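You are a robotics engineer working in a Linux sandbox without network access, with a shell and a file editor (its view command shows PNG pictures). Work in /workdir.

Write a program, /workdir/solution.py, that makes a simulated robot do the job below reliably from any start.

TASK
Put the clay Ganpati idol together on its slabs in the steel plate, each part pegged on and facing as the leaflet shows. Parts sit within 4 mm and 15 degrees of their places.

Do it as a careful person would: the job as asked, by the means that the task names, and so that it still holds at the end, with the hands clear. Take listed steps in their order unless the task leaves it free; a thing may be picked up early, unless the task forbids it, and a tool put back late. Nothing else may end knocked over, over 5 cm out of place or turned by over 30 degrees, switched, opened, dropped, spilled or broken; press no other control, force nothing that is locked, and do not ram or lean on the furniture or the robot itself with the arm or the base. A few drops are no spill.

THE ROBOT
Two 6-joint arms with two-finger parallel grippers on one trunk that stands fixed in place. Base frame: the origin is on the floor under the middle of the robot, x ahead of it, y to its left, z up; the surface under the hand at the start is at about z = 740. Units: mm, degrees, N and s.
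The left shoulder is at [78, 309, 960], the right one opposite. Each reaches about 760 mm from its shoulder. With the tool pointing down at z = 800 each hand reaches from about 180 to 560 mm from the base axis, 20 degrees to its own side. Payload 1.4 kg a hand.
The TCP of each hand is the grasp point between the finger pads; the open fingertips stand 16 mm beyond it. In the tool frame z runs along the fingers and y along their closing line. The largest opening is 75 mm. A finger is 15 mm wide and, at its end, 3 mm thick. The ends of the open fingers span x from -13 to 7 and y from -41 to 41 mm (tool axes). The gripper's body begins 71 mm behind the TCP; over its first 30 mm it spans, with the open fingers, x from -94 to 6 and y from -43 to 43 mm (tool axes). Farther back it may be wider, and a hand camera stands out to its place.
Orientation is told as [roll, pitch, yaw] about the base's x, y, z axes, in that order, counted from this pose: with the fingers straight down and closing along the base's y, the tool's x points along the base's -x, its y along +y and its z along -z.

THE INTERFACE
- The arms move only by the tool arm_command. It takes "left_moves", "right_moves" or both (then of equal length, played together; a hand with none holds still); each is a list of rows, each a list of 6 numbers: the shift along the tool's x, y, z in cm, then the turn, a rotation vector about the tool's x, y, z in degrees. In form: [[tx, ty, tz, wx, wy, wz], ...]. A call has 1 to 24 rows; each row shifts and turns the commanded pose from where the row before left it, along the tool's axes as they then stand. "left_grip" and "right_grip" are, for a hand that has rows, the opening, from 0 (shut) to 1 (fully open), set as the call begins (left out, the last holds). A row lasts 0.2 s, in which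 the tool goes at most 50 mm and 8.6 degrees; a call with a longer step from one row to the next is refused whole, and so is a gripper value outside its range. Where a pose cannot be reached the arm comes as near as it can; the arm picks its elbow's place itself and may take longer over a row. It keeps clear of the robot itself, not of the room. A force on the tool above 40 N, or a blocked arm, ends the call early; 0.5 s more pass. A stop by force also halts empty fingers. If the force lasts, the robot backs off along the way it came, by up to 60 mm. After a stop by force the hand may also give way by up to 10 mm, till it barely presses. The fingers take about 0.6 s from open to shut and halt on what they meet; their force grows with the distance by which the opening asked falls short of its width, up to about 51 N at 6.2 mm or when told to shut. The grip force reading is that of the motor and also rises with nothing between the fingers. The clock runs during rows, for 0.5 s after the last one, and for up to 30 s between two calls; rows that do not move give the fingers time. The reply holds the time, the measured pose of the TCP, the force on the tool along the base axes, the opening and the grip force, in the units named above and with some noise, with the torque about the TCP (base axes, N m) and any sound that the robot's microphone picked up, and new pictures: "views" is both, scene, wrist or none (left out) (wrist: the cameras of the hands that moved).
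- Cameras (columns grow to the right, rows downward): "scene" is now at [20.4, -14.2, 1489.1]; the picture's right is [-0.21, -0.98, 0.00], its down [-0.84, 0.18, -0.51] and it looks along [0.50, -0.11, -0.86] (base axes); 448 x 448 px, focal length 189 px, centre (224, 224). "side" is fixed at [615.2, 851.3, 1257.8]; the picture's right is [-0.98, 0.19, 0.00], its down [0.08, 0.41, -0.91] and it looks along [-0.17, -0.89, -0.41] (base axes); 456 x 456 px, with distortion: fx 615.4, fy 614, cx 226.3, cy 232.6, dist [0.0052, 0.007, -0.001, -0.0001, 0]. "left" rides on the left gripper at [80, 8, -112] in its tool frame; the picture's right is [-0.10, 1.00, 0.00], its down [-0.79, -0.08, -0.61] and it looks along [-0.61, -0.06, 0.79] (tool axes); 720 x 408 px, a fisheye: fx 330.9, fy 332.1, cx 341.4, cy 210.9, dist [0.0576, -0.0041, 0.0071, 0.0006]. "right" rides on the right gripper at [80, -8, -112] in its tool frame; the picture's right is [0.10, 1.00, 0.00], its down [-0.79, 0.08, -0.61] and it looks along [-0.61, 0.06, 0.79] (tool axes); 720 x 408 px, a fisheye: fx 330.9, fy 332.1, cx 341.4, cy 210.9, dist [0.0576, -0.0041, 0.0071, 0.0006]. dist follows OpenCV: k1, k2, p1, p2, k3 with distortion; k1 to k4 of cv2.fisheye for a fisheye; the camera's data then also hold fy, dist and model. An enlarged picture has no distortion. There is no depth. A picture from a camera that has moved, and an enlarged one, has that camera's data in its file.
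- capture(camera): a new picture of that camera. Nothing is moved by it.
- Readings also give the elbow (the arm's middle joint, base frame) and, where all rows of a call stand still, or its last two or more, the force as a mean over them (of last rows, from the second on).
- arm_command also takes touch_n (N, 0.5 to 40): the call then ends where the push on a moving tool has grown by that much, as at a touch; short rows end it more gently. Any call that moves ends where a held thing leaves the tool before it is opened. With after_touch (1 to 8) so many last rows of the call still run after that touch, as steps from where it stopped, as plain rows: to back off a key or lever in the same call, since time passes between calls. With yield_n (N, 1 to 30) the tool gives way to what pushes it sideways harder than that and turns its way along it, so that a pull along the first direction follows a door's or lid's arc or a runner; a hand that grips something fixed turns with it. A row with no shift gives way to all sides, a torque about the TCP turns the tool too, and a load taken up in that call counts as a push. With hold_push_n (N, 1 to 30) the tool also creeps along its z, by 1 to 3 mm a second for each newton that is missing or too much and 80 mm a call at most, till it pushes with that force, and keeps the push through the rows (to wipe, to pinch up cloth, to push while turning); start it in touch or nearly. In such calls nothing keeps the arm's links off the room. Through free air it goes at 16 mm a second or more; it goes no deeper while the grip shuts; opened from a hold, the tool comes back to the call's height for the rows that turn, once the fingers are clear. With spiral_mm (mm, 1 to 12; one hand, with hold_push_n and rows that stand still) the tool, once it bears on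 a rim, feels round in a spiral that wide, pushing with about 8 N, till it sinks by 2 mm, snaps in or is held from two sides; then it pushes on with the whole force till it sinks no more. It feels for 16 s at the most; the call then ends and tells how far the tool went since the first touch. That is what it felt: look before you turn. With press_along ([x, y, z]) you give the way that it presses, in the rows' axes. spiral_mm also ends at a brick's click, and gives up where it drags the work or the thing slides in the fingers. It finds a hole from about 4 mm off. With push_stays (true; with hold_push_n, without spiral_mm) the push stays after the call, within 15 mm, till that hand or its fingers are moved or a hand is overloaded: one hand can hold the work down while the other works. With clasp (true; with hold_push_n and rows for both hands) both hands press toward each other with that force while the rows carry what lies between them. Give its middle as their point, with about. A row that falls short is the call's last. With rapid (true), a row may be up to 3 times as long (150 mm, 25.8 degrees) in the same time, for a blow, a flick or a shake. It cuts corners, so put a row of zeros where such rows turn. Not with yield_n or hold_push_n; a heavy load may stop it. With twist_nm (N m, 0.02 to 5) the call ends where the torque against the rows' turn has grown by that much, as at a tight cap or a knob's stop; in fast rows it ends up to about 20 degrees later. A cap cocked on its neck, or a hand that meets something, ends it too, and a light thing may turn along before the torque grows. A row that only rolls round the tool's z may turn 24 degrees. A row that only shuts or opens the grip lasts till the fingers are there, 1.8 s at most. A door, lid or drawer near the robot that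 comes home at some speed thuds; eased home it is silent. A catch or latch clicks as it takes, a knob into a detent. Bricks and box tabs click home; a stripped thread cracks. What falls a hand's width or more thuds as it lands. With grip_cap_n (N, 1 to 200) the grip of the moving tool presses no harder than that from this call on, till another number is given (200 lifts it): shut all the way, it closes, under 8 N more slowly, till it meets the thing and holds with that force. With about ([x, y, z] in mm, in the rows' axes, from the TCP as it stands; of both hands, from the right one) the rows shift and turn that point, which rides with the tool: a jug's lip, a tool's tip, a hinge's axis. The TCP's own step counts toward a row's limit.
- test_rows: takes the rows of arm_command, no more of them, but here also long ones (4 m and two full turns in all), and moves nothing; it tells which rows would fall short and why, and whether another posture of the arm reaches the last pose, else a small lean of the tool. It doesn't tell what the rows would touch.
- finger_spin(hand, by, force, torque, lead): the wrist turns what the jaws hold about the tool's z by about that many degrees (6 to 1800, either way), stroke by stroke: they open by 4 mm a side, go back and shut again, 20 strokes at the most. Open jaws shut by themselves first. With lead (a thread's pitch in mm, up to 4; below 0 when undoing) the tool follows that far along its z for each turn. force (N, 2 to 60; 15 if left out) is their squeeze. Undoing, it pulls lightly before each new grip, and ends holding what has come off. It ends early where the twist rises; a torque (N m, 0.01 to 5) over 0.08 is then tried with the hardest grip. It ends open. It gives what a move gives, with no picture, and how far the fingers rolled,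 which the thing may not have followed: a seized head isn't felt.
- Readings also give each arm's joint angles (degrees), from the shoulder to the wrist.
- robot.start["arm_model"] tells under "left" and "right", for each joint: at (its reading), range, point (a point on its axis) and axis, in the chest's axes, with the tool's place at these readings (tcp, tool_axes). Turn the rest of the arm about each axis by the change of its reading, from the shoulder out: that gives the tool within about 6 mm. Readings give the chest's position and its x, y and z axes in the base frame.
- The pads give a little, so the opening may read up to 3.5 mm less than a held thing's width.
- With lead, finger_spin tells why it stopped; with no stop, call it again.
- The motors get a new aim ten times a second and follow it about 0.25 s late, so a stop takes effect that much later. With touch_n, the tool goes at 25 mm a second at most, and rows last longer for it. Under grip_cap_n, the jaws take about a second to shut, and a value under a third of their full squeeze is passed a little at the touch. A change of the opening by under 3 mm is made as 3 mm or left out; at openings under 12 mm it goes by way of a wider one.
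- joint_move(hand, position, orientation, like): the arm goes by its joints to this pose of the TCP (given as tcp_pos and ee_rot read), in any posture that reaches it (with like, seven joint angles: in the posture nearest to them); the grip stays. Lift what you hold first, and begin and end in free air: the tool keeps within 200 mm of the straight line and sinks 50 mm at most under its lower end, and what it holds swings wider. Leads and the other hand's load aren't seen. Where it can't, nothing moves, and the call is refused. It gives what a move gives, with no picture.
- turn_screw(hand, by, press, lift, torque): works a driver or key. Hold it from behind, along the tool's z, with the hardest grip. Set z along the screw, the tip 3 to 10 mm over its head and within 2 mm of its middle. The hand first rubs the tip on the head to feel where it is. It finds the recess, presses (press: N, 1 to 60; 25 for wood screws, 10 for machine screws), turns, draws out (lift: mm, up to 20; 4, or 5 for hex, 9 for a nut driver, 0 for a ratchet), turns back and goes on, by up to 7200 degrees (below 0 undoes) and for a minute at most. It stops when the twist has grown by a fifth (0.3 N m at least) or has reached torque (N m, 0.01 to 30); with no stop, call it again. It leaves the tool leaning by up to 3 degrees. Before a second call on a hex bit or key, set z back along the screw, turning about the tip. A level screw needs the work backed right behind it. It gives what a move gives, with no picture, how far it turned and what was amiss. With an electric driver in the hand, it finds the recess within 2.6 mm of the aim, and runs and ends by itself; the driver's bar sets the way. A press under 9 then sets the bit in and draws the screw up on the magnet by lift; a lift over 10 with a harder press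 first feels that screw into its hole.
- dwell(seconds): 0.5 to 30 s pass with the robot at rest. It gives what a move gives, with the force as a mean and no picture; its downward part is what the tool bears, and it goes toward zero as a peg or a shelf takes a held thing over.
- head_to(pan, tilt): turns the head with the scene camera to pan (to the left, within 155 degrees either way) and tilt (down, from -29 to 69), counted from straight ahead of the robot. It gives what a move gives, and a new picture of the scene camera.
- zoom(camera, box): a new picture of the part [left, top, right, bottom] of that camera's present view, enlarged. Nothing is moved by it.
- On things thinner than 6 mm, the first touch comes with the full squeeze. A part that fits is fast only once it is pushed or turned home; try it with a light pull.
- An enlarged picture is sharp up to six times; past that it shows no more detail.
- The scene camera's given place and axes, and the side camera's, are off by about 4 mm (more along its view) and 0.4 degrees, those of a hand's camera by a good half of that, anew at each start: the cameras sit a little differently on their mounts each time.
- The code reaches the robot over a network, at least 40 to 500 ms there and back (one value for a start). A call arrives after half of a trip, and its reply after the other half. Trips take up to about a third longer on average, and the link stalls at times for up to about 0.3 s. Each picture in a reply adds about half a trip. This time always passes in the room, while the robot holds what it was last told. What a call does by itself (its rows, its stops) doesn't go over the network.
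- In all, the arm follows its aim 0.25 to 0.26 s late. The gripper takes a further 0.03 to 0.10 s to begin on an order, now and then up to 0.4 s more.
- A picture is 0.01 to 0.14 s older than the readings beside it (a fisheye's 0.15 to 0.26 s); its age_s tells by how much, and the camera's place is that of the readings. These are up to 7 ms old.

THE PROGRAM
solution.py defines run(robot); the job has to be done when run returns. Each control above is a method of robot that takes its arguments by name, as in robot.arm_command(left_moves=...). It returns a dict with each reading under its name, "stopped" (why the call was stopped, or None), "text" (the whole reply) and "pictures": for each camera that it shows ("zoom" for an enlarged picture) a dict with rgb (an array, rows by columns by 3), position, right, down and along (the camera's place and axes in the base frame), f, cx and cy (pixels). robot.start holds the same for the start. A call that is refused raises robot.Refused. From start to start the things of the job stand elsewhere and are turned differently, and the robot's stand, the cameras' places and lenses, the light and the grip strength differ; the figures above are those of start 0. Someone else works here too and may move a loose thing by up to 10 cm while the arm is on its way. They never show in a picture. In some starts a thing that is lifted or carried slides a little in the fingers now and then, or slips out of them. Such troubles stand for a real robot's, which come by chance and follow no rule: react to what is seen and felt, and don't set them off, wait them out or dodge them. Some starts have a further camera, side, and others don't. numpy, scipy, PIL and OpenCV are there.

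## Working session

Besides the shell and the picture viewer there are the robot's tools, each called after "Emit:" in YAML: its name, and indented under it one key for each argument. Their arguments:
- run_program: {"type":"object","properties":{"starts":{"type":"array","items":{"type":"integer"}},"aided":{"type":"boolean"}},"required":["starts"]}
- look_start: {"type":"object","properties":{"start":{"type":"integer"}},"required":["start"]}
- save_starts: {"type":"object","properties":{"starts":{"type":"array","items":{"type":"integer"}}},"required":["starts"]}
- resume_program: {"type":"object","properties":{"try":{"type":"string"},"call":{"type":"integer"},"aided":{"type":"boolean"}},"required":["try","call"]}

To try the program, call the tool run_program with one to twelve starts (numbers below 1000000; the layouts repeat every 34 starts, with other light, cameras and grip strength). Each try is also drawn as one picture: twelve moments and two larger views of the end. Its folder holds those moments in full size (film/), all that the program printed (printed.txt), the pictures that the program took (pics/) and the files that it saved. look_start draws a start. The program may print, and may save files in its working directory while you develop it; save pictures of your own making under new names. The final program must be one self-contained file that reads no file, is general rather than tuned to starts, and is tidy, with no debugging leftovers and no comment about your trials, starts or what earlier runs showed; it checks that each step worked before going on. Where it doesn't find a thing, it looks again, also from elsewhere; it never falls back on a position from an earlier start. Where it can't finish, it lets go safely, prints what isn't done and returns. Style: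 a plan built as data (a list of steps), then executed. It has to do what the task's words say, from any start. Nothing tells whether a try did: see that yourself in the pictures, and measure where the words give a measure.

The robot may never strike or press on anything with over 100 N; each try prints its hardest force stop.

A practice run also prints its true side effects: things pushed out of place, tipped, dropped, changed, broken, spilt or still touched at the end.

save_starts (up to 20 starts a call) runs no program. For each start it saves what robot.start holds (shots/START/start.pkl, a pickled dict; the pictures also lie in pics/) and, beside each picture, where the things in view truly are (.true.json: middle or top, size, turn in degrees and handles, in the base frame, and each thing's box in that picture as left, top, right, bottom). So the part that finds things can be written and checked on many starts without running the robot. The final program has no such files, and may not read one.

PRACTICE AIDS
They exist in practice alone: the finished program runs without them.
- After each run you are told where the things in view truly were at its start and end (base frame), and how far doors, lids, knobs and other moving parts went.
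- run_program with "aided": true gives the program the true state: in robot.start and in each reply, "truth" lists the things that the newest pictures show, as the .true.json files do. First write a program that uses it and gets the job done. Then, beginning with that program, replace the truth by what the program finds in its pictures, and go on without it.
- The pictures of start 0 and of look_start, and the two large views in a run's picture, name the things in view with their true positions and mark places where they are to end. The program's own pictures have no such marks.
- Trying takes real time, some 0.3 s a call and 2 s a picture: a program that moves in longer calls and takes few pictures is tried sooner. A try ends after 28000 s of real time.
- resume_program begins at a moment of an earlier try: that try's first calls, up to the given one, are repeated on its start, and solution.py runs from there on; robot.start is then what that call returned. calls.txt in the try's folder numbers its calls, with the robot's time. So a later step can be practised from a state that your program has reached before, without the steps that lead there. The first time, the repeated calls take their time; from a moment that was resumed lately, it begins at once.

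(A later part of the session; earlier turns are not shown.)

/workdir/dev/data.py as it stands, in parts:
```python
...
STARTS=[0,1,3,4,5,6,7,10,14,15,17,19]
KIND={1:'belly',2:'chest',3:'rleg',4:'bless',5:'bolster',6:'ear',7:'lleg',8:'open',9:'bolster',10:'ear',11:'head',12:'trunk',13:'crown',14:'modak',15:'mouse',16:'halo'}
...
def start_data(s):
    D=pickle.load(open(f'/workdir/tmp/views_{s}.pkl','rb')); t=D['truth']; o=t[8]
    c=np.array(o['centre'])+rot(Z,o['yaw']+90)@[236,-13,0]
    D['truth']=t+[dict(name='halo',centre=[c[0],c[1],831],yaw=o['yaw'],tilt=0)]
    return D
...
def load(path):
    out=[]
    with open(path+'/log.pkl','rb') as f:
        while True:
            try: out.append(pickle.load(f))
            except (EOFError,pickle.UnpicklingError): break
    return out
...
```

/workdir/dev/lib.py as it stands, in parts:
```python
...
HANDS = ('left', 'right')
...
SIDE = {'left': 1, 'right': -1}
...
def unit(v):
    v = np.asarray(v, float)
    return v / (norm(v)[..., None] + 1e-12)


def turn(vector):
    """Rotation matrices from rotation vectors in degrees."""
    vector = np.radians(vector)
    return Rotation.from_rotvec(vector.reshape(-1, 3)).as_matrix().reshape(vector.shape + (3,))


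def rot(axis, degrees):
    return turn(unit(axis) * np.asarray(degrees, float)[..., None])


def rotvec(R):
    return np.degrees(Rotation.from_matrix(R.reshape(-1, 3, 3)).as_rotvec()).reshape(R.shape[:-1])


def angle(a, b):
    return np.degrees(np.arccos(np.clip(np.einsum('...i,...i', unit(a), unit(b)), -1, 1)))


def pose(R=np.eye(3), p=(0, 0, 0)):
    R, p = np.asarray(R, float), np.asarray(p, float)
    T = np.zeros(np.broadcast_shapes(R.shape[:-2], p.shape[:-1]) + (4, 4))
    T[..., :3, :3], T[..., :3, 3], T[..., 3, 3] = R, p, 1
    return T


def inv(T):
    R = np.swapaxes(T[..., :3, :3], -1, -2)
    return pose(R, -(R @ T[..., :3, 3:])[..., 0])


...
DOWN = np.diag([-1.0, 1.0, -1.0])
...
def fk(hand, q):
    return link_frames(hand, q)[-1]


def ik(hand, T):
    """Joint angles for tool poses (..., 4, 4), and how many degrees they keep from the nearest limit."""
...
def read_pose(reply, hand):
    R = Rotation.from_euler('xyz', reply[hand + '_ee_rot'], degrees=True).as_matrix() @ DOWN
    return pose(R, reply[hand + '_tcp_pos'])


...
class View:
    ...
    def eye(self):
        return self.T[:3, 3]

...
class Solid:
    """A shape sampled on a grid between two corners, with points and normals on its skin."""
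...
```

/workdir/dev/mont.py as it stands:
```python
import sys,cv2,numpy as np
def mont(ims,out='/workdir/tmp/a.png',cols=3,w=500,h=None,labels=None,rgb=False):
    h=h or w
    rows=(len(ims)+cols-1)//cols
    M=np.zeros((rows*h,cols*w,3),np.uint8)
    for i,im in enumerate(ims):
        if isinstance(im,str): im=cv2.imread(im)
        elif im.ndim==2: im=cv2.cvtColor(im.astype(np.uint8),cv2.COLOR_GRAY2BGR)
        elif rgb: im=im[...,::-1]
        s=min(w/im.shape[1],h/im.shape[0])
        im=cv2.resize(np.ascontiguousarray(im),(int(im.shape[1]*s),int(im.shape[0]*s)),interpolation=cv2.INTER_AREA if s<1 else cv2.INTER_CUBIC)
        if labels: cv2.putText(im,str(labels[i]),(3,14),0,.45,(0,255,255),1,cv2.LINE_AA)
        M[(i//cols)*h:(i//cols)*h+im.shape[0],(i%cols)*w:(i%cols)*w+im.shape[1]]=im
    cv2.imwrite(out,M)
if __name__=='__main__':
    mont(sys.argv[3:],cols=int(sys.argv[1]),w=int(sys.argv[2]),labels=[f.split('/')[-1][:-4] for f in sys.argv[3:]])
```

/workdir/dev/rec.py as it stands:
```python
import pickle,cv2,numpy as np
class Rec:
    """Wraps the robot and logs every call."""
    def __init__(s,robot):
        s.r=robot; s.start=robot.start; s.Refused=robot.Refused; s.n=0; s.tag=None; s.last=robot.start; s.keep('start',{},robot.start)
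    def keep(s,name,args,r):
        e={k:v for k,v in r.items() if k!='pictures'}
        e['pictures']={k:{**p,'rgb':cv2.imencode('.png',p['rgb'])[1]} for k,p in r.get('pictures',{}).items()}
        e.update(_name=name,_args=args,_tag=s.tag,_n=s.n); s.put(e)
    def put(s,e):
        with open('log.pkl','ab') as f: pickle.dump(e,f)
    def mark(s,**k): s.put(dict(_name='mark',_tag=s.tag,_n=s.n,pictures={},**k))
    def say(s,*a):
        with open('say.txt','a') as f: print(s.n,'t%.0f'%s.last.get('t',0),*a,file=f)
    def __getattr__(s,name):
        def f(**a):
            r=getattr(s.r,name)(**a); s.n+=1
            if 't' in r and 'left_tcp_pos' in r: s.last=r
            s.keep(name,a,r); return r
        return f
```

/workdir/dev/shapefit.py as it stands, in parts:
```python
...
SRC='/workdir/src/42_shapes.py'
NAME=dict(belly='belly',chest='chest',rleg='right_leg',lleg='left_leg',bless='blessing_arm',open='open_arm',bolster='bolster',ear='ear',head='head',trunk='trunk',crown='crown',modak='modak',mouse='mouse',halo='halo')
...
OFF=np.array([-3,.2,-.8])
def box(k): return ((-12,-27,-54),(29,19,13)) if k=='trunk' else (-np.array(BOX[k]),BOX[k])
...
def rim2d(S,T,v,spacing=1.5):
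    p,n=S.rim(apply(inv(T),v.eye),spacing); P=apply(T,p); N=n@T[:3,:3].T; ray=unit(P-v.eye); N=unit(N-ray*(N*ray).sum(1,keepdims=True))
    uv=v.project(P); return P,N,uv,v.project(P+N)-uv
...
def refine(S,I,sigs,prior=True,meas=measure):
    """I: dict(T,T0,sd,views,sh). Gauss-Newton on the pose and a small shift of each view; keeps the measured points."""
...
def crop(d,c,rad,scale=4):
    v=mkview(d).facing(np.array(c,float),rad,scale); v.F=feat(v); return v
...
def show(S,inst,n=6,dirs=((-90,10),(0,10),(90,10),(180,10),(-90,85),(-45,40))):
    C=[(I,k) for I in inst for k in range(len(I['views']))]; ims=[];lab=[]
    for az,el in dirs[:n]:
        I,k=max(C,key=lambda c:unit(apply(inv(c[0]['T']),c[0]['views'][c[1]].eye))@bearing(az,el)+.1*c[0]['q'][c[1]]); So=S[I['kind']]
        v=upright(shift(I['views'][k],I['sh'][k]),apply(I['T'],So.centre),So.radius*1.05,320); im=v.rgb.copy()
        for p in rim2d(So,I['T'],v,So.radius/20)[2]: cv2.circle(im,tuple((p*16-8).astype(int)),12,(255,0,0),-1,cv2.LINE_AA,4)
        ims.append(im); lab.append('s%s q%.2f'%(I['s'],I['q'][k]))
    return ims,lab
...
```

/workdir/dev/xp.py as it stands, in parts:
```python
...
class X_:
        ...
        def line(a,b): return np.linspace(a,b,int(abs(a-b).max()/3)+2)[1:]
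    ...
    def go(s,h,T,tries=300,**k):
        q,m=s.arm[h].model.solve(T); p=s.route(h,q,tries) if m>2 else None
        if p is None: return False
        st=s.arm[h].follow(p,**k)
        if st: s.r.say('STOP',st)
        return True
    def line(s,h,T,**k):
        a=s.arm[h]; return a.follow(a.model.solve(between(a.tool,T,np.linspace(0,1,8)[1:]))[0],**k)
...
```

```bash
cd /workdir && cat > tmp/t3.py <<'EOF'
import sys; sys.path.insert(0,'/workdir/dev')
from data import *
L=load('runs/012_start13'); last=None
for e in L:
    if 'truth' in e:
        b=[t for t in e['truth'] if t['name']=='idol base']
        if b and (last is None or b[0]['centre']!=last): last=b[0]['centre']; print(e['_n'],e.get('t'),e['_name'],e['_tag'],last,b[0]['yaw'])
print([ (e['_n'],e['_name'],e['text'][-200:]) for e in L if e['_name']=='test_rows'])
print({k:v for k,v in L[60].items() if k.startswith('right')})
p=[e for e in L if e['_name']=='zoom'][-1]['pictures']['zoom']; print({k:v for k,v in p.items() if k!='rgb'})
EOF
python tmp/t3.py; sed -n '/SPIRAL/,$p' runs/012_start13/say.txt | grep -v "settle\|pull\|back\|jm" | cut -c1-200; python -c "import matplotlib" 
```

```text
0 0.0 start None [422.0, -149.0, 760.0] -91.0
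269 481.4 arm_command ('peg', 2) [434.0, -153.0, 760.0] -92.0
271 483.7 arm_command ('peg', 2) [448.0, -157.0, 760.0] -92.0
[(222, 'test_rows', 'every row is in reach')]
{'right_tcp_pos': [460.5, -201.1, 796.0], 'right_ee_rot': [-1.8, -1.3, 91.2], 'right_ft_force': [-3.0, -0.8, 0.7], 'right_torque': [0.05, -0.04, -0.02], 'right_finger_gap': 22.5, 'right_finger_force': 16.0, 'right_joint angles': [19.4, 41.4, 0.0, 91.1, 45.5, 89.3, -71.7], 'right_elbow': [242.9, -234.9, 1157.9], "right joints allow a turn about the tool's z of": [200.0, -40.0]}
{'position': array([ 437.2, -232.7,  954.1]), 'right': array([-1. , -0.1, -0.1]), 'down': array([-0.1,  0.8,  0.6]), 'along': array([-0. ,  0.6, -0.8]), 'f': 802.6, 'cx': 373.5, 'cy': 577.0, 'age_s': 0.201}
230 t385 SPIRAL [-1.1  1.9 -4.2] [-1.9  0.6  7.8] the right tool went since the first touch: [-0.6, -0.3, 0.6]
240 t398 TRY [-4  0] hover [-4.6  0.1 14.9] end [-3.   0.8  9.3] df [ 2.4 -0.4  1.9] stopped in row 10 (right hand): the force on the tool changed by as much as was asked; the commanded pose now lies 
241 t414 SPIRAL [-0.8 -0.8 -2.6] [-2.   0.6  7.8] the right tool went since the first touch: [2.8, -1.2, -11.9] | stopped in row 4 (right hand): it sank and bears again, or is held from two sides; the
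251 t427 TRY [0 0] hover [ 0.8 -0.3 16.2] end [-0.8 -0.2 -0.7] df [-0.8  0.4  1.5] 
252 t445 SPIRAL [-2.3  2.4 -4. ] [-1.2  0.7  8.1] the right tool went since the first touch: [-0.2, 0.0, 0.2]
255 t449 truth {'name': 'bolster', 'centre': [466.0, -206.0, 778.0], 'size': [46.0, 23.0, 21.0], 'yaw': 89.0, 'tilt': 0, 'foot_top_z': [767.0, 788.0]}
260 t462 grip 2 43.0 15.5 [-1.2  0.4  5.3] None
261 t466 lift None 43.0 [-0.5  0.2  0. ]
262 t468 up 43.0 [-0.4  0.1 -1.6]
262 t468 part 2 margin 44.982024125883754
273 t486 TRY [3 2] hover [ 7.9 -1.4  9.3] end [ 6.6 -0.8  9. ] df [ 4.8 -2.6 -1. ] stopped in row 7 (right hand): the force on the tool changed by as much as was asked; the commanded pose now lies on 
274 t502 SPIRAL [ 4.1  0.6 -0.6] [-3.1  1.7  7.3] the right tool went since the first touch: [-2.6, 1.9, -9.2] | stopped in row 4 (right hand): it sank and bears again, or is held from two sides; the 
284 t515 TRY [-4  0] hover [-3.9  0.2 16.1] end [-3.2  1.2  0.2] df [-0.2 -0.9  1.1] 
285 t533 SPIRAL [-3.2 -1.2 -1.6] [-1.1  0.1  7.4] the right tool went since the first touch: [-0.3, -0.3, 0.5]
295 t546 TRY [0 0] hover [ 1.1  0.4 13.7] end [ 2.8  2.6 -0.9] df [-2.  -0.1  2.5] 
296 t563 SPIRAL [ 2.5  0.8 -1.2] [-0.9  0.7  7.5] the right tool went since the first touch: [-0.4, -0.3, 0.7]
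299 t568 truth {'name': 'chest piece', 'centre': [436.0, -146.0, 788.0], 'size': [81.0, 44.0, 42.0], 'yaw': 89.0, 'tilt': 0, 'foot_top_z': [767.0, 809.0]}Traceback (most recent call last):
  File "<string>", line 1, in <module>
    import matplotlib
ModuleNotFoundError: No module named 'matplotlib'
```

```bash
cd /workdir && cat > dev/plot.py <<'EOF'
import cv2,numpy as np
COL=[(200,0,0),(0,0,220),(0,150,0),(0,140,220),(160,0,160),(0,0,0),(150,150,0)]
def plot(series,xr=None,yr=None,size=(400,300),title='',line=False):
    W,H=size; im=np.full((H,W,3),255,np.uint8); A=np.concatenate([np.c_[x,y] for x,y in series]); xr=xr or (A[:,0].min(),A[:,0].max()); yr=yr or (A[:,1].min(),A[:,1].max())
    f=lambda x,y:(int((np.clip(x,*xr)-xr[0])/(xr[1]-xr[0]+1e-9)*(W-40)+35),int(H-18-(np.clip(y,*yr)-yr[0])/(yr[1]-yr[0]+1e-9)*(H-30)))
    for t in np.linspace(0,1,5):
        x=xr[0]+t*(xr[1]-xr[0]); y=yr[0]+t*(yr[1]-yr[0]); cv2.line(im,f(x,yr[0]),f(x,yr[1]),(215,)*3); cv2.line(im,f(xr[0],y),f(xr[1],y),(215,)*3)
        cv2.putText(im,'%.3g'%x,(min(f(x,0)[0]-10,W-30),H-4),0,.35,(0,0,0)); cv2.putText(im,'%.3g'%y,(0,f(0,y)[1]+3),0,.35,(0,0,0))
    for k,(x,y) in enumerate(series):
        P=[f(a,b) for a,b in zip(x,y)]
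        for p in P: cv2.circle(im,p,1 if line else 2,COL[k%7],-1)
        if line: cv2.polylines(im,[np.array(P)],False,COL[k%7])
    cv2.putText(im,title,(40,12),0,.45,(0,0,0)); return im
def grid(ims,cols,out='/workdir/tmp/a.png'):
    ims=ims+[ims[0]*0]*(-len(ims)%cols); cv2.imwrite(out,np.vstack([np.hstack(ims[i:i+cols]) for i in range(0,len(ims),cols)]))
EOF
cat > tmp/t4.py <<'EOF'
import sys; sys.path.insert(0,'/workdir/dev')
from data import *
from plot import *
def trace(run,h='right'):
    L=load(run); aim=read_pose(L[0],h); q=ik(h,aim)[0]; c=q; R=[]
    for e in L[1:]:
        a=e.get('_args',{})
        if e['_name']=='joint_move': aim=read_pose({h+'_ee_rot':a['orientation'],h+'_tcp_pos':a['position']},h)
        elif e['_name']=='arm_command' and h+'_moves' in a:
            if e['stopped'] or 'hold_push_n' in a or 'touch_n' in a: aim=None
            if aim is not None:
                for r in a[h+'_moves']: aim=aim@pose(turn(np.array(r[3:])),np.array(r[:3])*10)
        else: continue
        q1=ik(h,read_pose(e,h))[0]; c1=None if aim is None else ik(h,aim)[0]
        if c is not None and c1 is not None and e['_name']=='arm_command' and e['_n']>45: R.append((c1-q,q1-q,c1-q1,c1-c,q1))
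        q,c=q1,c1
    return np.array(R)
if __name__=='__main__':
  R=[trace(f'runs/012_start{s}') for s in(5,9,13)]
  grid([plot([(r[:,0,j],r[:,1,j]) for r in R],(-w,w),(-w,w),title='j%d moved vs asked'%(j+1)) for j,w in enumerate((1,1,1,2,2,2))]+[plot([(r[:,1,j],r[:,2,j]) for r in R],(-4,4),(-w,w),title='j%d lag vs moved'%(j+1)) for j,w in enumerate((.6,.6,.6,1,1,1))],3)
EOF
python tmp/t4.py
```

```text
(no output)
```

View /workdir/tmp/a.png

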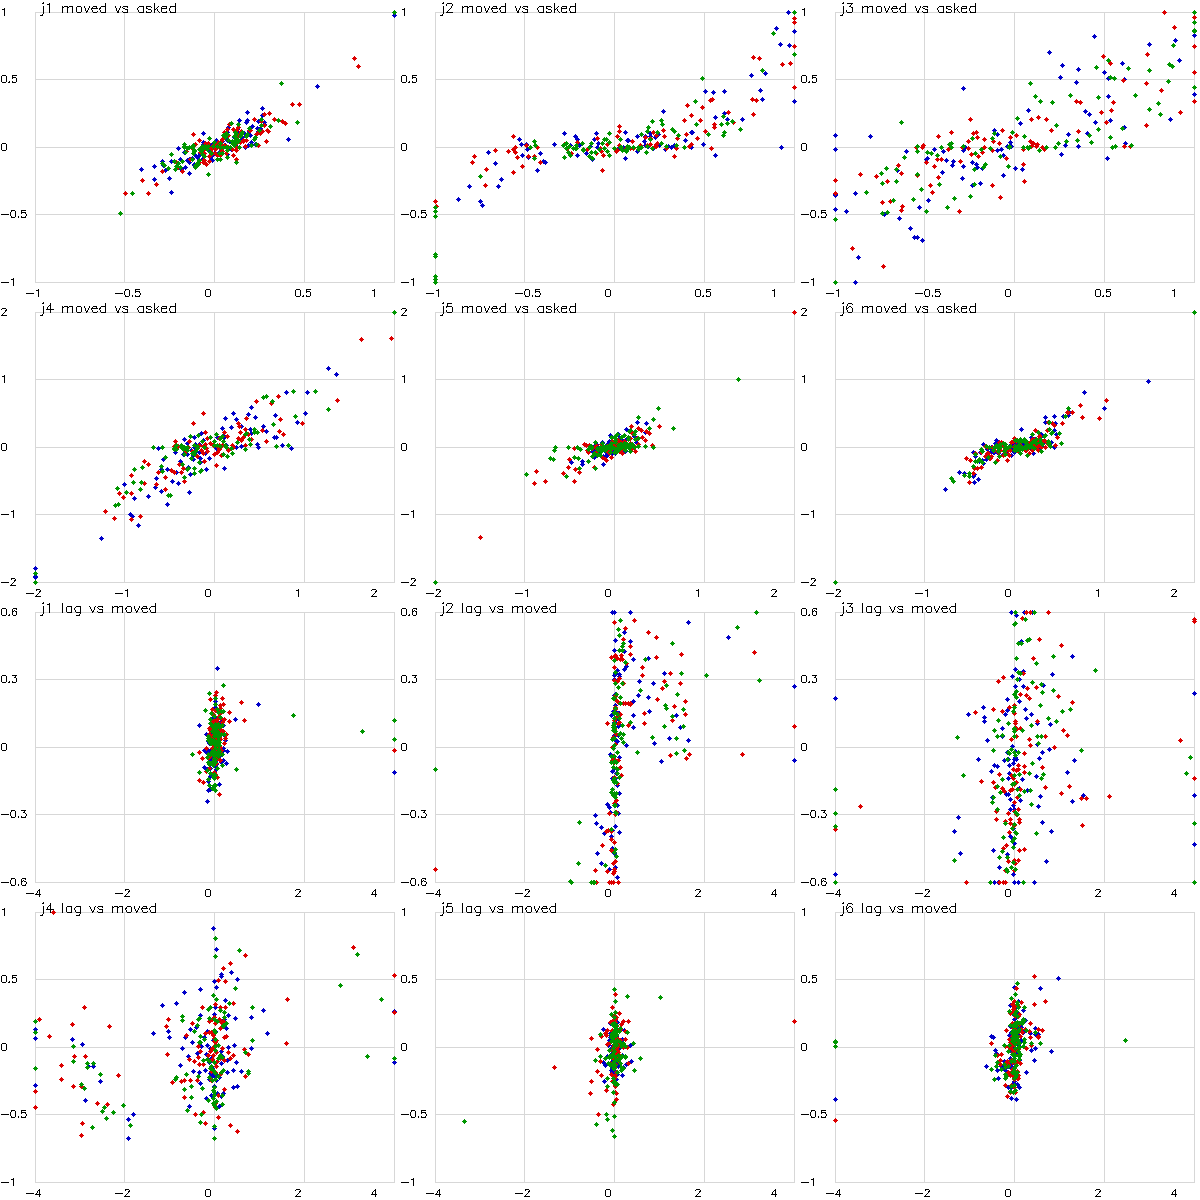

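```bash
cd /workdir && cat > solution.py <<'EOF'
import sys; sys.path.insert(0,'/workdir/dev')
from xp import *
import pickle
def run(robot):
    x=X_(robot,3); r=x.r; g=x.rng; out=[]
    for h in HANDS: x.go(h,pose(rot(Z,SIDE[h]*-70)@DOWN,(440,SIDE[h]*230,950)),still=3)
    c={h:ik(h,x.arm[h].aim)[0] for h in HANDS}
    def step(tag,dqs):
        k={}
        for h in HANDS:
            Q=c[h]+np.cumsum(np.r_[np.zeros((1,6)),dqs],0); T=fk(h,Q); s=inv(T[:-1])@T[1:]; k[h+'_moves']=np.c_[s[:,:3,3]/10,rotvec(s[:,:3,:3])].tolist(); c[h]=Q[-1]
        rep=robot.arm_command(**k); out.append((tag,[c[h] for h in HANDS],[ik(h,read_pose(rep,h))[0] for h in HANDS],rep['t']))
    E=np.eye(6)
    for j in range(5):
        for sg in(1,-1):
            for _ in range(28): step(('ramp',j),[E[j]*sg*(.06 if j in(0,) else .09)])
    for _ in range(8): step('still',[E[0]*0]*2)
    for mode in('plain','slow','dither','dither2'):
        for _ in range(22):
            d=g.normal(0,1,6)*[.2,.4,.4,.6,.4,.4]
            if mode=='plain': rows=[d]
            if mode=='slow': rows=[d/10]*10
            if mode=='dither': rows=np.diff([E[0]*0]+[d+np.array([.3,.9,.9,.9,.6,.6])*(-1)**k*(1-k/10) for k in range(11)],axis=0)
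            if mode=='dither2': rows=np.diff([E[0]*0]+[d+np.array([.3,.9,.9,.9,.6,.6])*np.sin(k*np.pi/2+.78)*1.41*(1-k/20) for k in range(21)],axis=0)
            step(mode,list(rows)+[E[0]*0]*2)
    for _ in range(5):
        for sg in(1,-1): step('j2',[E[1]*sg*.25]*6+[E[0]*0]*2)
    pickle.dump(out,open('out.pkl','wb'))
EOF
```

```text
(no output)
```

Emit:
run_program:
  starts: [5,9]
  aided: true

```text
start 5: the program ran to its end; ended at 569 s after 388 calls; force stops 0; side effects: none; picture: runs/013_start5/film.png
truly, at the start (base frame, mm): idol base middle [427.0, -147.0, 760.0], turned -88.0 degrees; belly ball middle [428.0, 90.0, 780.0], turned -90.0 degrees; chest piece middle [459.0, -457.0, 773.0], turned 90.0 degrees; right leg middle [298.0, 97.0, 769.0], turned 148.0 degrees; blessing arm middle [347.0, 341.0, 764.0], turned -73.0 degrees; bolster middle [479.0, 305.0, 757.0], turned 96.0 degrees; ear middle [223.0, 214.0, 750.0], turned -137.0 degrees; left leg middle [281.0, -399.0, 769.0], turned -21.0 degrees; open-handed arm middle [302.0, -481.0, 776.0], turned -90.0 degrees; bolster middle [302.0, -529.0, 763.0], turned -21.0 degrees; ear middle [351.0, -538.0, 773.0], turned -95.0 degrees; elephant head middle [559.0, 152.0, 778.0], turned -78.0 degrees; trunk middle [551.0, 252.0, 763.0], turned 74.0 degrees; crown middle [523.0, -360.0, 774.0], turned -90.0 degrees; little modak middle [252.0, -516.0, 763.0], turned -99.0 degrees; little mouse middle [375.0, 195.0, 761.0], turned -158.0 degrees
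truly, at the end (base frame, mm): idol base middle [427.0, -147.0, 760.0], turned -88.0 degrees; belly ball middle [428.0, 90.0, 780.0], turned -90.0 degrees; chest piece middle [459.0, -457.0, 773.0], turned 90.0 degrees; right leg middle [298.0, 97.0, 769.0], turned 148.0 degrees; blessing arm middle [347.0, 341.0, 764.0], turned -73.0 degrees; bolster middle [479.0, 305.0, 757.0], turned 96.0 degrees; ear middle [223.0, 214.0, 750.0], turned -137.0 degrees; left leg middle [281.0, -399.0, 769.0], turned -21.0 degrees; open-handed arm middle [302.0, -481.0, 776.0], turned -90.0 degrees; bolster middle [302.0, -529.0, 763.0], turned -21.0 degrees; ear middle [351.0, -538.0, 773.0], turned -95.0 degrees; elephant head middle [559.0, 152.0, 778.0], turned -78.0 degrees; trunk middle [551.0, 252.0, 763.0], turned 74.0 degrees; crown middle [523.0, -360.0, 774.0], turned -90.0 degrees; little modak middle [252.0, -516.0, 763.0], turned -99.0 degrees; little mouse middle [375.0, 195.0, 761.0], turned -158.0 degrees

start 9: the program ran to its end; ended at 605 s after 388 calls; force stops 0; side effects: none; picture: runs/013_start9/film.png
truly, at the start (base frame, mm): idol base middle [433.0, -140.0, 760.0], turned -90.0 degrees; belly ball middle [428.0, 90.0, 780.0], turned -90.0 degrees; chest piece middle [412.0, -381.0, 773.0], turned 6.0 degrees; right leg middle [290.0, 125.0, 769.0], turned -77.0 degrees; blessing arm middle [284.0, 232.0, 776.0], turned -67.0 degrees; bolster middle [400.0, 332.0, 751.0], turned 57.0 degrees; ear middle [268.0, 366.0, 745.0], turned 46.0 degrees; left leg middle [311.0, -376.0, 769.0], turned -95.0 degrees; open-handed arm middle [307.0, -471.0, 776.0], turned -89.0 degrees; bolster middle [406.0, -486.0, 763.0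], turned -5.0 degrees; ear middle [483.0, -519.0, 773.0], turned -109.0 degrees; elephant head middle [539.0, 141.0, 778.0], turned 104.0 degrees; trunk middle [631.0, 272.0, 756.0], turned 132.0 degrees; crown middle [527.0, -346.0, 774.0], turned -89.0 degrees; little modak middle [331.0, -556.0, 763.0], turned 106.0 degrees; little mouse middle [411.0, 270.0, 761.0], turned 57.0 degrees
truly, at the end (base frame, mm): idol base middle [433.0, -140.0, 760.0], turned -90.0 degrees; belly ball middle [428.0, 90.0, 780.0], turned -90.0 degrees; chest piece middle [412.0, -381.0, 773.0], turned 6.0 degrees; right leg middle [290.0, 125.0, 769.0], turned -77.0 degrees; blessing arm middle [284.0, 232.0, 776.0], turned -67.0 degrees; bolster middle [400.0, 332.0, 751.0], turned 57.0 degrees; ear middle [268.0, 366.0, 745.0], turned 46.0 degrees; left leg middle [311.0, -376.0, 769.0], turned -95.0 degrees; open-handed arm middle [307.0, -471.0, 776.0], turned -89.0 degrees; bolster middle [406.0, -486.0, 763.0], turned -5.0 degrees; ear middle [483.0, -519.0, 773.0], turned -109.0 degrees; elephant head middle [539.0, 141.0, 778.0], turned 104.0 degrees; trunk middle [631.0, 272.0, 756.0], turned 132.0 degrees; crown middle [527.0, -346.0, 774.0], turned -89.0 degrees; little modak middle [331.0, -556.0, 763.0], turned 106.0 degrees; little mouse middle [411.0, 270.0, 761.0], turned 57.0 degrees
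```

```bash
cd /workdir && cat > tmp/t5.py <<'EOF'
import sys; sys.path.insert(0,'/workdir/dev')
from data import *
from plot import *
np.set_printoptions(precision=2)
O=[pickle.load(open(f'runs/013_start{s}/out.pkl','rb')) for s in(5,9)]
def get(tag): return [(np.array([o[1][k] for o in out if o[0]==tag]),np.array([o[2][k] for o in out if o[0]==tag])) for out in O for k in(0,1)]
grid([plot([(c[:,j]-c[0,j],q[:,j]-c[0,j]+.3*i) for i,(c,q) in enumerate(get(('ramp',j)))],size=(480,400),line=True,title='j%d'%(j+1)) for j in range(5)]+[plot([(np.arange(56),q[:,j]-q[0,j]) for c,q in get(('ramp',1))[:1] for j in(0,2,3,4)],size=(480,400),line=True,title='others during j2 ramp')],3)
for m in('still','plain','slow','dither','dither2','j2'):
    G=get(m); print(m,'mean',np.mean([(c-q).mean(0) for c,q in G],0),'sd',np.mean([(c-q).std(0) for c,q in G],0),'tcp sd',np.mean([(fk(HANDS[i%2],c)-fk(HANDS[i%2],q))[:,:3,3].std(0) for i,(c,q) in enumerate(G)],0))
print(np.diff(get('j2')[0][1],axis=0))
EOF
python tmp/t5.py
```

```text
still mean [ 0.05  0.34 -0.65  0.16 -0.33 -0.  ] sd [0.   0.01 0.03 0.01 0.   0.  ] tcp sd [0.05 0.01 0.04]
plain mean [-0.01  0.39 -0.81  0.29  0.07 -0.04] sd [0.1  0.29 0.26 0.25 0.19 0.17] tcp sd [0.88 0.75 1.62]
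slow mean [-0.01  0.73 -1.26  0.45 -0.02 -0.  ] sd [0.12 0.33 0.34 0.28 0.16 0.2 ] tcp sd [0.86 0.91 1.41]
dither mean [ 0.05  0.85 -1.54  0.6   0.1  -0.06] sd [0.06 0.15 0.2  0.14 0.08 0.11] tcp sd [0.5  0.41 0.85]
dither2 mean [ 0.14  0.89 -1.83  0.86  0.12 -0.01] sd [0.08 0.11 0.25 0.17 0.08 0.09] tcp sd [0.51 0.57 0.83]
j2 mean [ 0.19  0.87 -1.96  0.98  0.15  0.04] sd [0.04 0.5  0.23 0.17 0.04 0.06] tcp sd [0.44 0.3  2.46]
[[-0.07 -0.53 -0.2   0.07  0.06 -0.11]
 [ 0.01  0.63 -0.14  0.08 -0.01  0.05]
 [-0.01 -0.69 -0.15  0.04  0.04 -0.03]
 [ 0.03  0.53  0.58 -0.31 -0.04  0.04]
 [-0.05 -0.5  -0.36  0.27  0.02  0.01]
 [ 0.02  0.48 -0.04  0.   -0.05 -0.03]
 [ 0.04 -0.42 -0.3   0.15  0.   -0.1 ]
 [ 0.07  0.42  0.26 -0.19  0.04  0.01]
 [-0.11 -0.51 -0.06 -0.15 -0.02 -0.04]]
```

View /workdir/tmp/a.png

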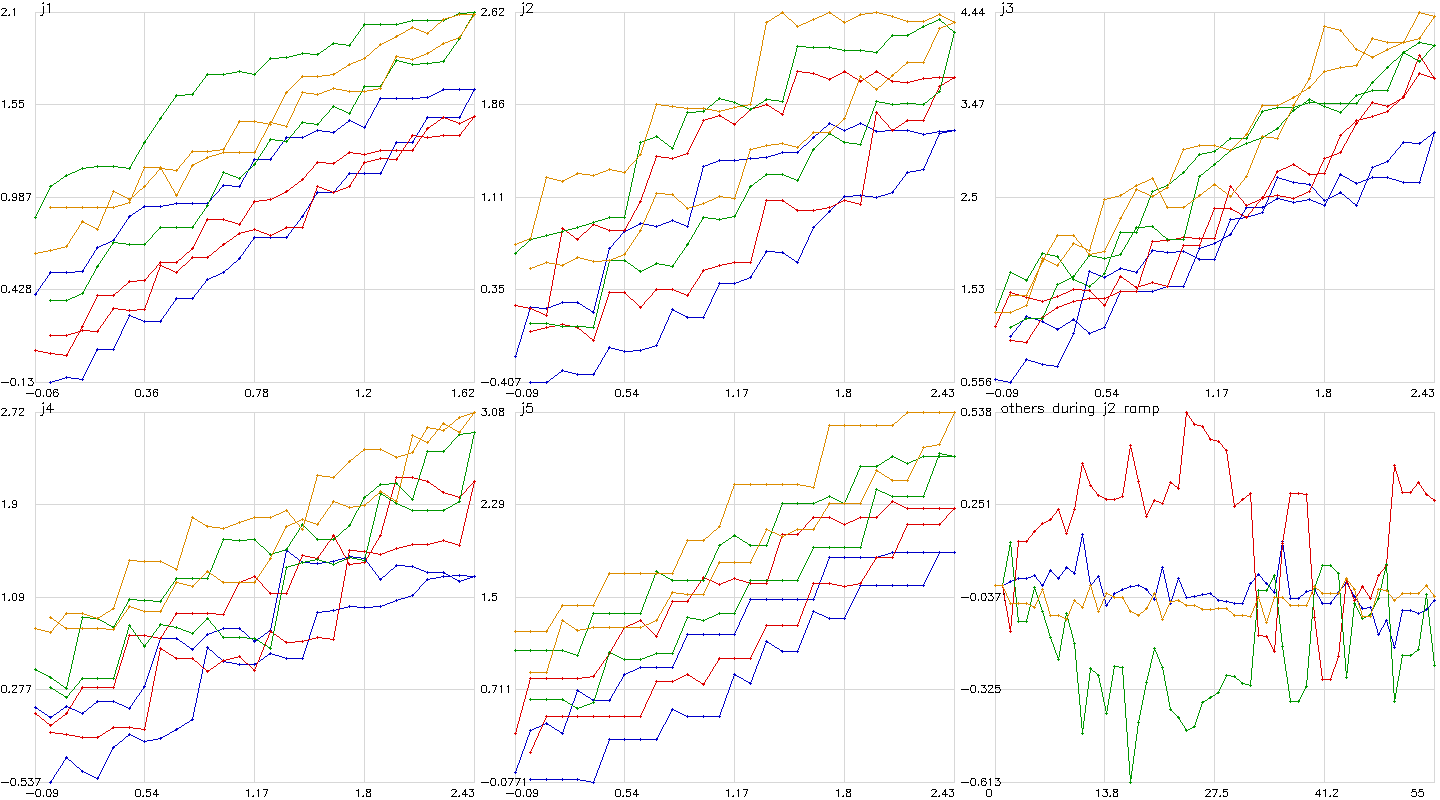

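```bash
cd /workdir && cat > tmp/t6.py <<'EOF'
import sys; sys.path.insert(0,'/workdir/dev')
from data import *
from plot import *
np.set_printoptions(precision=2)
O=[pickle.load(open(f'runs/013_start{s}/out.pkl','rb')) for s in(5,9)]
ims=[]
for out in O:
  for k in(0,1):
    C=fk(HANDS[k],np.array([o[1][k] for o in out])); Q=fk(HANDS[k],np.array([o[2][k] for o in out])); d=C[:,:3,3]-Q[:,:3,3]; w=rotvec(C[:,:3,:3]@Q[:,:3,:3].transpose(0,2,1)); n=np.arange(len(d))
    if k==1 or out is O[0]: ims+=[plot([(n,d[:,i]) for i in range(3)],size=(900,280),line=True,title='aim - read mm (x blue,y red,z green)'),plot([(n,w[:,i]) for i in range(3)],size=(600,280),line=True,title='deg')]
grid(ims,2)
EOF
python tmp/t6.py
```

```text
(no output)
```

View /workdir/tmp/a.png

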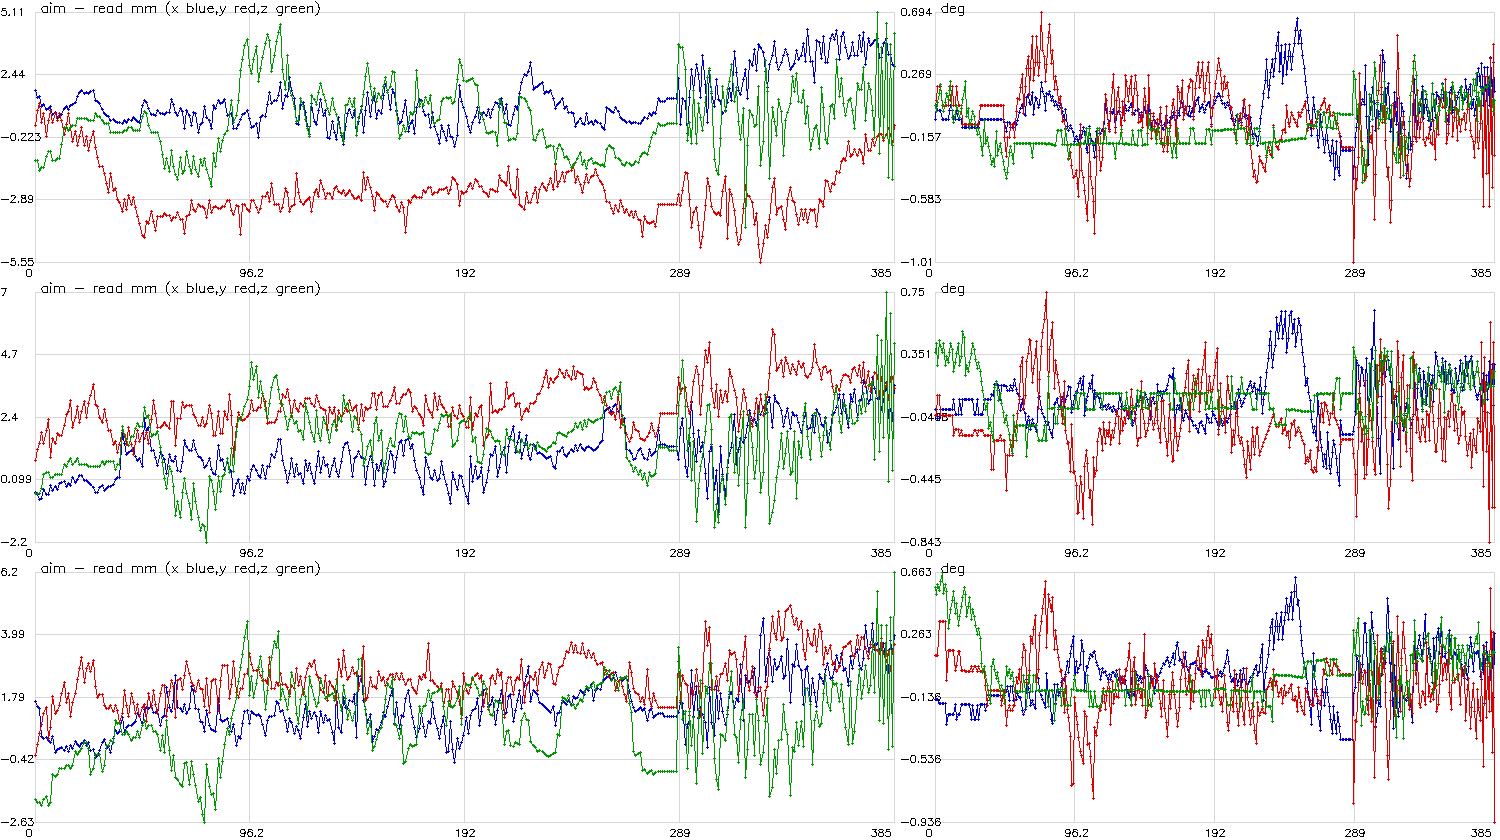

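```bash
cd /workdir && cat > tmp/t7.py <<'EOF'
import sys; sys.path.insert(0,'/workdir/dev')
from data import *
np.set_printoptions(precision=2)
O=[pickle.load(open(f'runs/013_start{s}/out.pkl','rb')) for s in(5,9)]
for name,(a,b) in dict(none=(9,9),r21=(2,1),r22=(2,2),r29=(2,9),r91=(9,1),r32=(3,2),r11=(1,1)).items():
  res=[]
  for out in O:
    for k in(0,1):
        h=HANDS[k]; C=fk(h,np.array([o[1][k] for o in out[:310]])); q=np.array([o[2][k] for o in out[:310]]); S=inv(C[:-1])@C[1:]; A=[C[0]]
        for s in S: A.append(A[-1]@pose(turn(np.round(rotvec(s[:3,:3]),b)),np.round(s[:3,3]/10,a)*10))
        A=np.array(A); Q=fk(h,q); res.append(np.r_[(A[:,:3,3]-Q[:,:3,3]).std(0),(ik(h,A)[0]-q).std(0)])
  print(name,np.mean(res,0))
L=load('runs/012_start9'); print(L[100]['text'][:900]); print(L[100]['_args'])
EOF
python tmp/t7.py; sed -n 100,102p runs/013_start5/calls.txt | cut -c1-400
```

```text
none [0.67 0.9  1.36 0.12 0.22 0.32 0.26 0.16 0.14]
r21 [0.6  0.72 1.25 0.2  0.6  0.82 0.79 0.46 0.29]
r22 [0.6  0.72 1.25 0.1  0.23 0.22 0.19 0.15 0.1 ]
r29 [0.6  0.72 1.25 0.1  0.23 0.22 0.2  0.16 0.1 ]
r91 [0.68 0.91 1.37 0.22 0.61 0.95 0.89 0.46 0.31]
r32 [0.68 0.9  1.35 0.12 0.22 0.3  0.23 0.15 0.14]
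r11 [3.01 2.79 4.35 0.46 1.32 2.49 1.67 0.46 0.68]
t: 208.6
left_tcp_pos: [21.3, 523.4, 1011.9]
left_ee_rot: [-0.2, -10.2, 100.0]
left_ft_force: [0.3, -0.9, -0.4]
left_mean force: [-0.03, -0.14, -0.02]
left_torque: [-0.01, 0.0, 0.02]
left_finger_gap: 75.0
left_finger_force: 0.2
left_joint angles: [-100.0, -9.2, 0.0, 104.8, 74.2, 89.8, 0.0]
left_elbow: [64.0, 278.1, 1221.0]
right_tcp_pos: [478.9, -194.7, 817.9]
right_ee_rot: [-1.7, -16.7, 92.2]
right_ft_force: [0.1, 0.4, -0.7]
right_mean force: [0.19, 0.3, -0.94]
right_torque: [0.02, -0.02, -0.01]
right_finger_gap: 22.5
right_finger_force: 16.1
right_joint angles: [13.5, 39.5, 0.0, 87.7, 47.7, 74.0, -77.7]
right_elbow: [243.0, -256.1, 1164.1]
right joints allow a turn about the tool's z of: [200.0, -40.0]
chest position: [-0.0, -0.1, 959.9]
chest axes: [[1.0, 0.0, 0.0], [0.0, 1.0, 0.0], [0.0, 0.0, 1.0]]
head pan, tilt: [-9.0, 63.9]
{'right_moves': [[-0.11561271877778871, -0.015367578984933062, -0.3826193105071297, 0.0, 0.0, 0.0], [-0.11561271877778871, -0.015367578984933062, -0.3826193105071297, 0.0, 0.0, 0.0], [-0.11561271877778836, -0.015367578984933062, -0.3826193105071297, 0.0, 0.0, 0.0], [-0.11561271877778871, -0.015367578984933062, -0.3826193105071297, 0.0, 0.0, 0.0], [-0.11561271877778836, -0.015367578984927377, -0.3826193105071184, 0.0, 0.0, 0.0], [0.0, 0.0, 0.0, 0.0, 0.0, 0.0], [0.0, 0.0, 0.0, 0.0, 0.0, 0.0]]}
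100 93.7 s arm_command
101 94.6 s arm_command
102 95.4 s arm_command
```

```bash
cd /workdir
cat > dev/lying.py <<'EOF'
from shapefit import *
def tensor(v,s):
    gx=cv2.Sobel(v.F,cv2.CV_32F,1,0)/8; gy=cv2.Sobel(v.F,cv2.CV_32F,0,1)/8; a,b,c=(gx*gx).sum(2),(gx*gy).sum(2),(gy*gy).sum(2); m=a+c+.06**2
    return cv2.GaussianBlur(np.dstack([(a-c)/m,2*b/m]),(0,0),s)
def search(S,t,V,top=14):
    c=t['centre']+OFF; sub=[V[k] for k in np.linspace(0,len(V)-1,min(4,len(V))).astype(int)]; E=[tensor(v,7) for v in sub]; H=[]
    for a in range(0,360,15):
        for b in range(0,360,15):
            R=rot(Z,a)@rot(X,t['tilt'])@rot(Z,b); T=pose(R,c-R@S.centre); sc=0
            for v,e in zip(sub,E):
                P,N,uv,d=rim2d(S,T,v,3.); d=unit(d); i=np.clip(uv.astype(int),0,e.shape[0]-1); f=e[i[:,1],i[:,0]]; sc+=np.mean(f[:,0]*(d[:,0]**2-d[:,1]**2)+f[:,1]*2*d[:,0]*d[:,1])
            H.append((sc,T))
    H.sort(key=lambda h:-h[0]); out=[]
    for _,T in H[:top]:
        I=dict(T=T,T0=T,sd=[15]*3+[3]*3,views=V,sh=np.zeros((len(V),2))); refine(S,I,(3,3,3,2,2,1.2,1.2)); out.append(I)
    return max(out,key=lambda I:np.mean(I['q']))
def solids(kinds=NAME,step=.8):
    g=dict(vars(lib)); exec(open(SRC).read(),g); return {k:Solid(g[NAME[k]],*box(k),step=1. if k=='halo' else step,margin=4) for k in kinds}
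if __name__=='__main__':
    S=solids(); found={}; trunks=[]
    for s in STARTS:
        D=start_data(s)
        for i,k in KIND.items():
            t=D['truth'][i]
            if t['tilt']<=(8 if k=='ear' else 2): continue
            V=[crop(d,t['centre'],S[k].radius+8) for d in D['views'] if d['idx']==i]
            if not V: print(s,k,'no views'); continue
            I=search(S[k],t,V); I.update(s=s,i=i,kind=k,T0=I['T']); found[s,i]=I; print(s,k,t['tilt'],len(V),'q %.2f tilt %.0f'%(np.mean(I['q']),angle(I['T'][:3,2],Z)),end=' | ',flush=True)
            if k=='trunk': trunks.append(I)
    S.update(run(['trunk'],trunks,10)); print([round(np.mean(I['q']),2) for I in trunks])
    pickle.dump({k:I['T'] for k,I in found.items()},open('/workdir/tmp/lying.pkl','wb'))
    ims=[];lab=[]
    for I in trunks: a,b=show(S,[I],1,[(0,0)]); ims+=a; lab+=b
    mont(ims,cols=6,w=300,labels=lab,rgb=True)
EOF
cd dev && time python lying.py
```

```text
0 rleg 25 6 q 0.99 tilt 24 | 0 ear 94 14 q 0.85 tilt 95 | 0 trunk 101 7 q 0.60 tilt 100 | 1 ear 94 9 q 0.46 tilt 99 | 1 trunk 101 1 q 0.63 tilt 103 | 3 trunk 88 10 q 0.71 tilt 88 | 4 rleg 36 5 q 0.95 tilt 36 | 4 trunk 101 3 q 0.60 tilt 95 | 5 bolster 23 11 q 0.90 tilt 23 | 5 ear 116 8 q 0.85 tilt 115 | 5 trunk 61 10 q 0.53 tilt 62 | 6 rleg 18 5 q 0.99 tilt 19 | 6 ear 94 9 q 0.53 tilt 97 | 6 trunk 101 7 q 0.59 tilt 98 | 7 ear 94 12 q 0.91 tilt 95 | 7 trunk 77 3 q 0.52 tilt 76 | 7 modak 44 7 q 0.94 tilt 43 | 7 mouse 19 12 q 0.41 tilt 25 | 10 bolster 27 16 q 0.94 tilt 25 | 10 ear 94 13 q 0.70 tilt 97 | 10 trunk 101 4 q 0.58 tilt 97 | 10 modak 47 10 q 0.73 tilt 43 | 14 ear 94 6 q 0.90 tilt 93 | 14 head 27 7 q 0.86 tilt 28 | 14 trunk 53 9 q 0.60 tilt 52 | 15 rleg 21 5 q 0.97 tilt 20 | 15 ear 94 9 q 0.76 tilt 94 | 15 trunk 69 6 q 0.52 tilt 70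 | 17 trunk 101 4 q 0.61 tilt 97 | 19 ear 94 7 q 0.91 tilt 94 | 19 trunk 101 1 q 0.69 tilt 102 | trunk 12 res 0.13 0.32 q 0.86 pos sd [0.7 1.  1.6] view sd 0.73 [ -9.7 -20.6 -51. ] [27.2 16.  11.5]
[np.float64(0.92), np.float64(0.88), np.float64(0.94), np.float64(0.93), np.float64(0.75), np.float64(0.9), np.float64(0.71), np.float64(0.81), np.float64(0.86), np.float64(0.82), np.float64(0.91), np.float64(0.98)]
real	2m16.699s
user	1m59.179s
sys	0m1.525s
```

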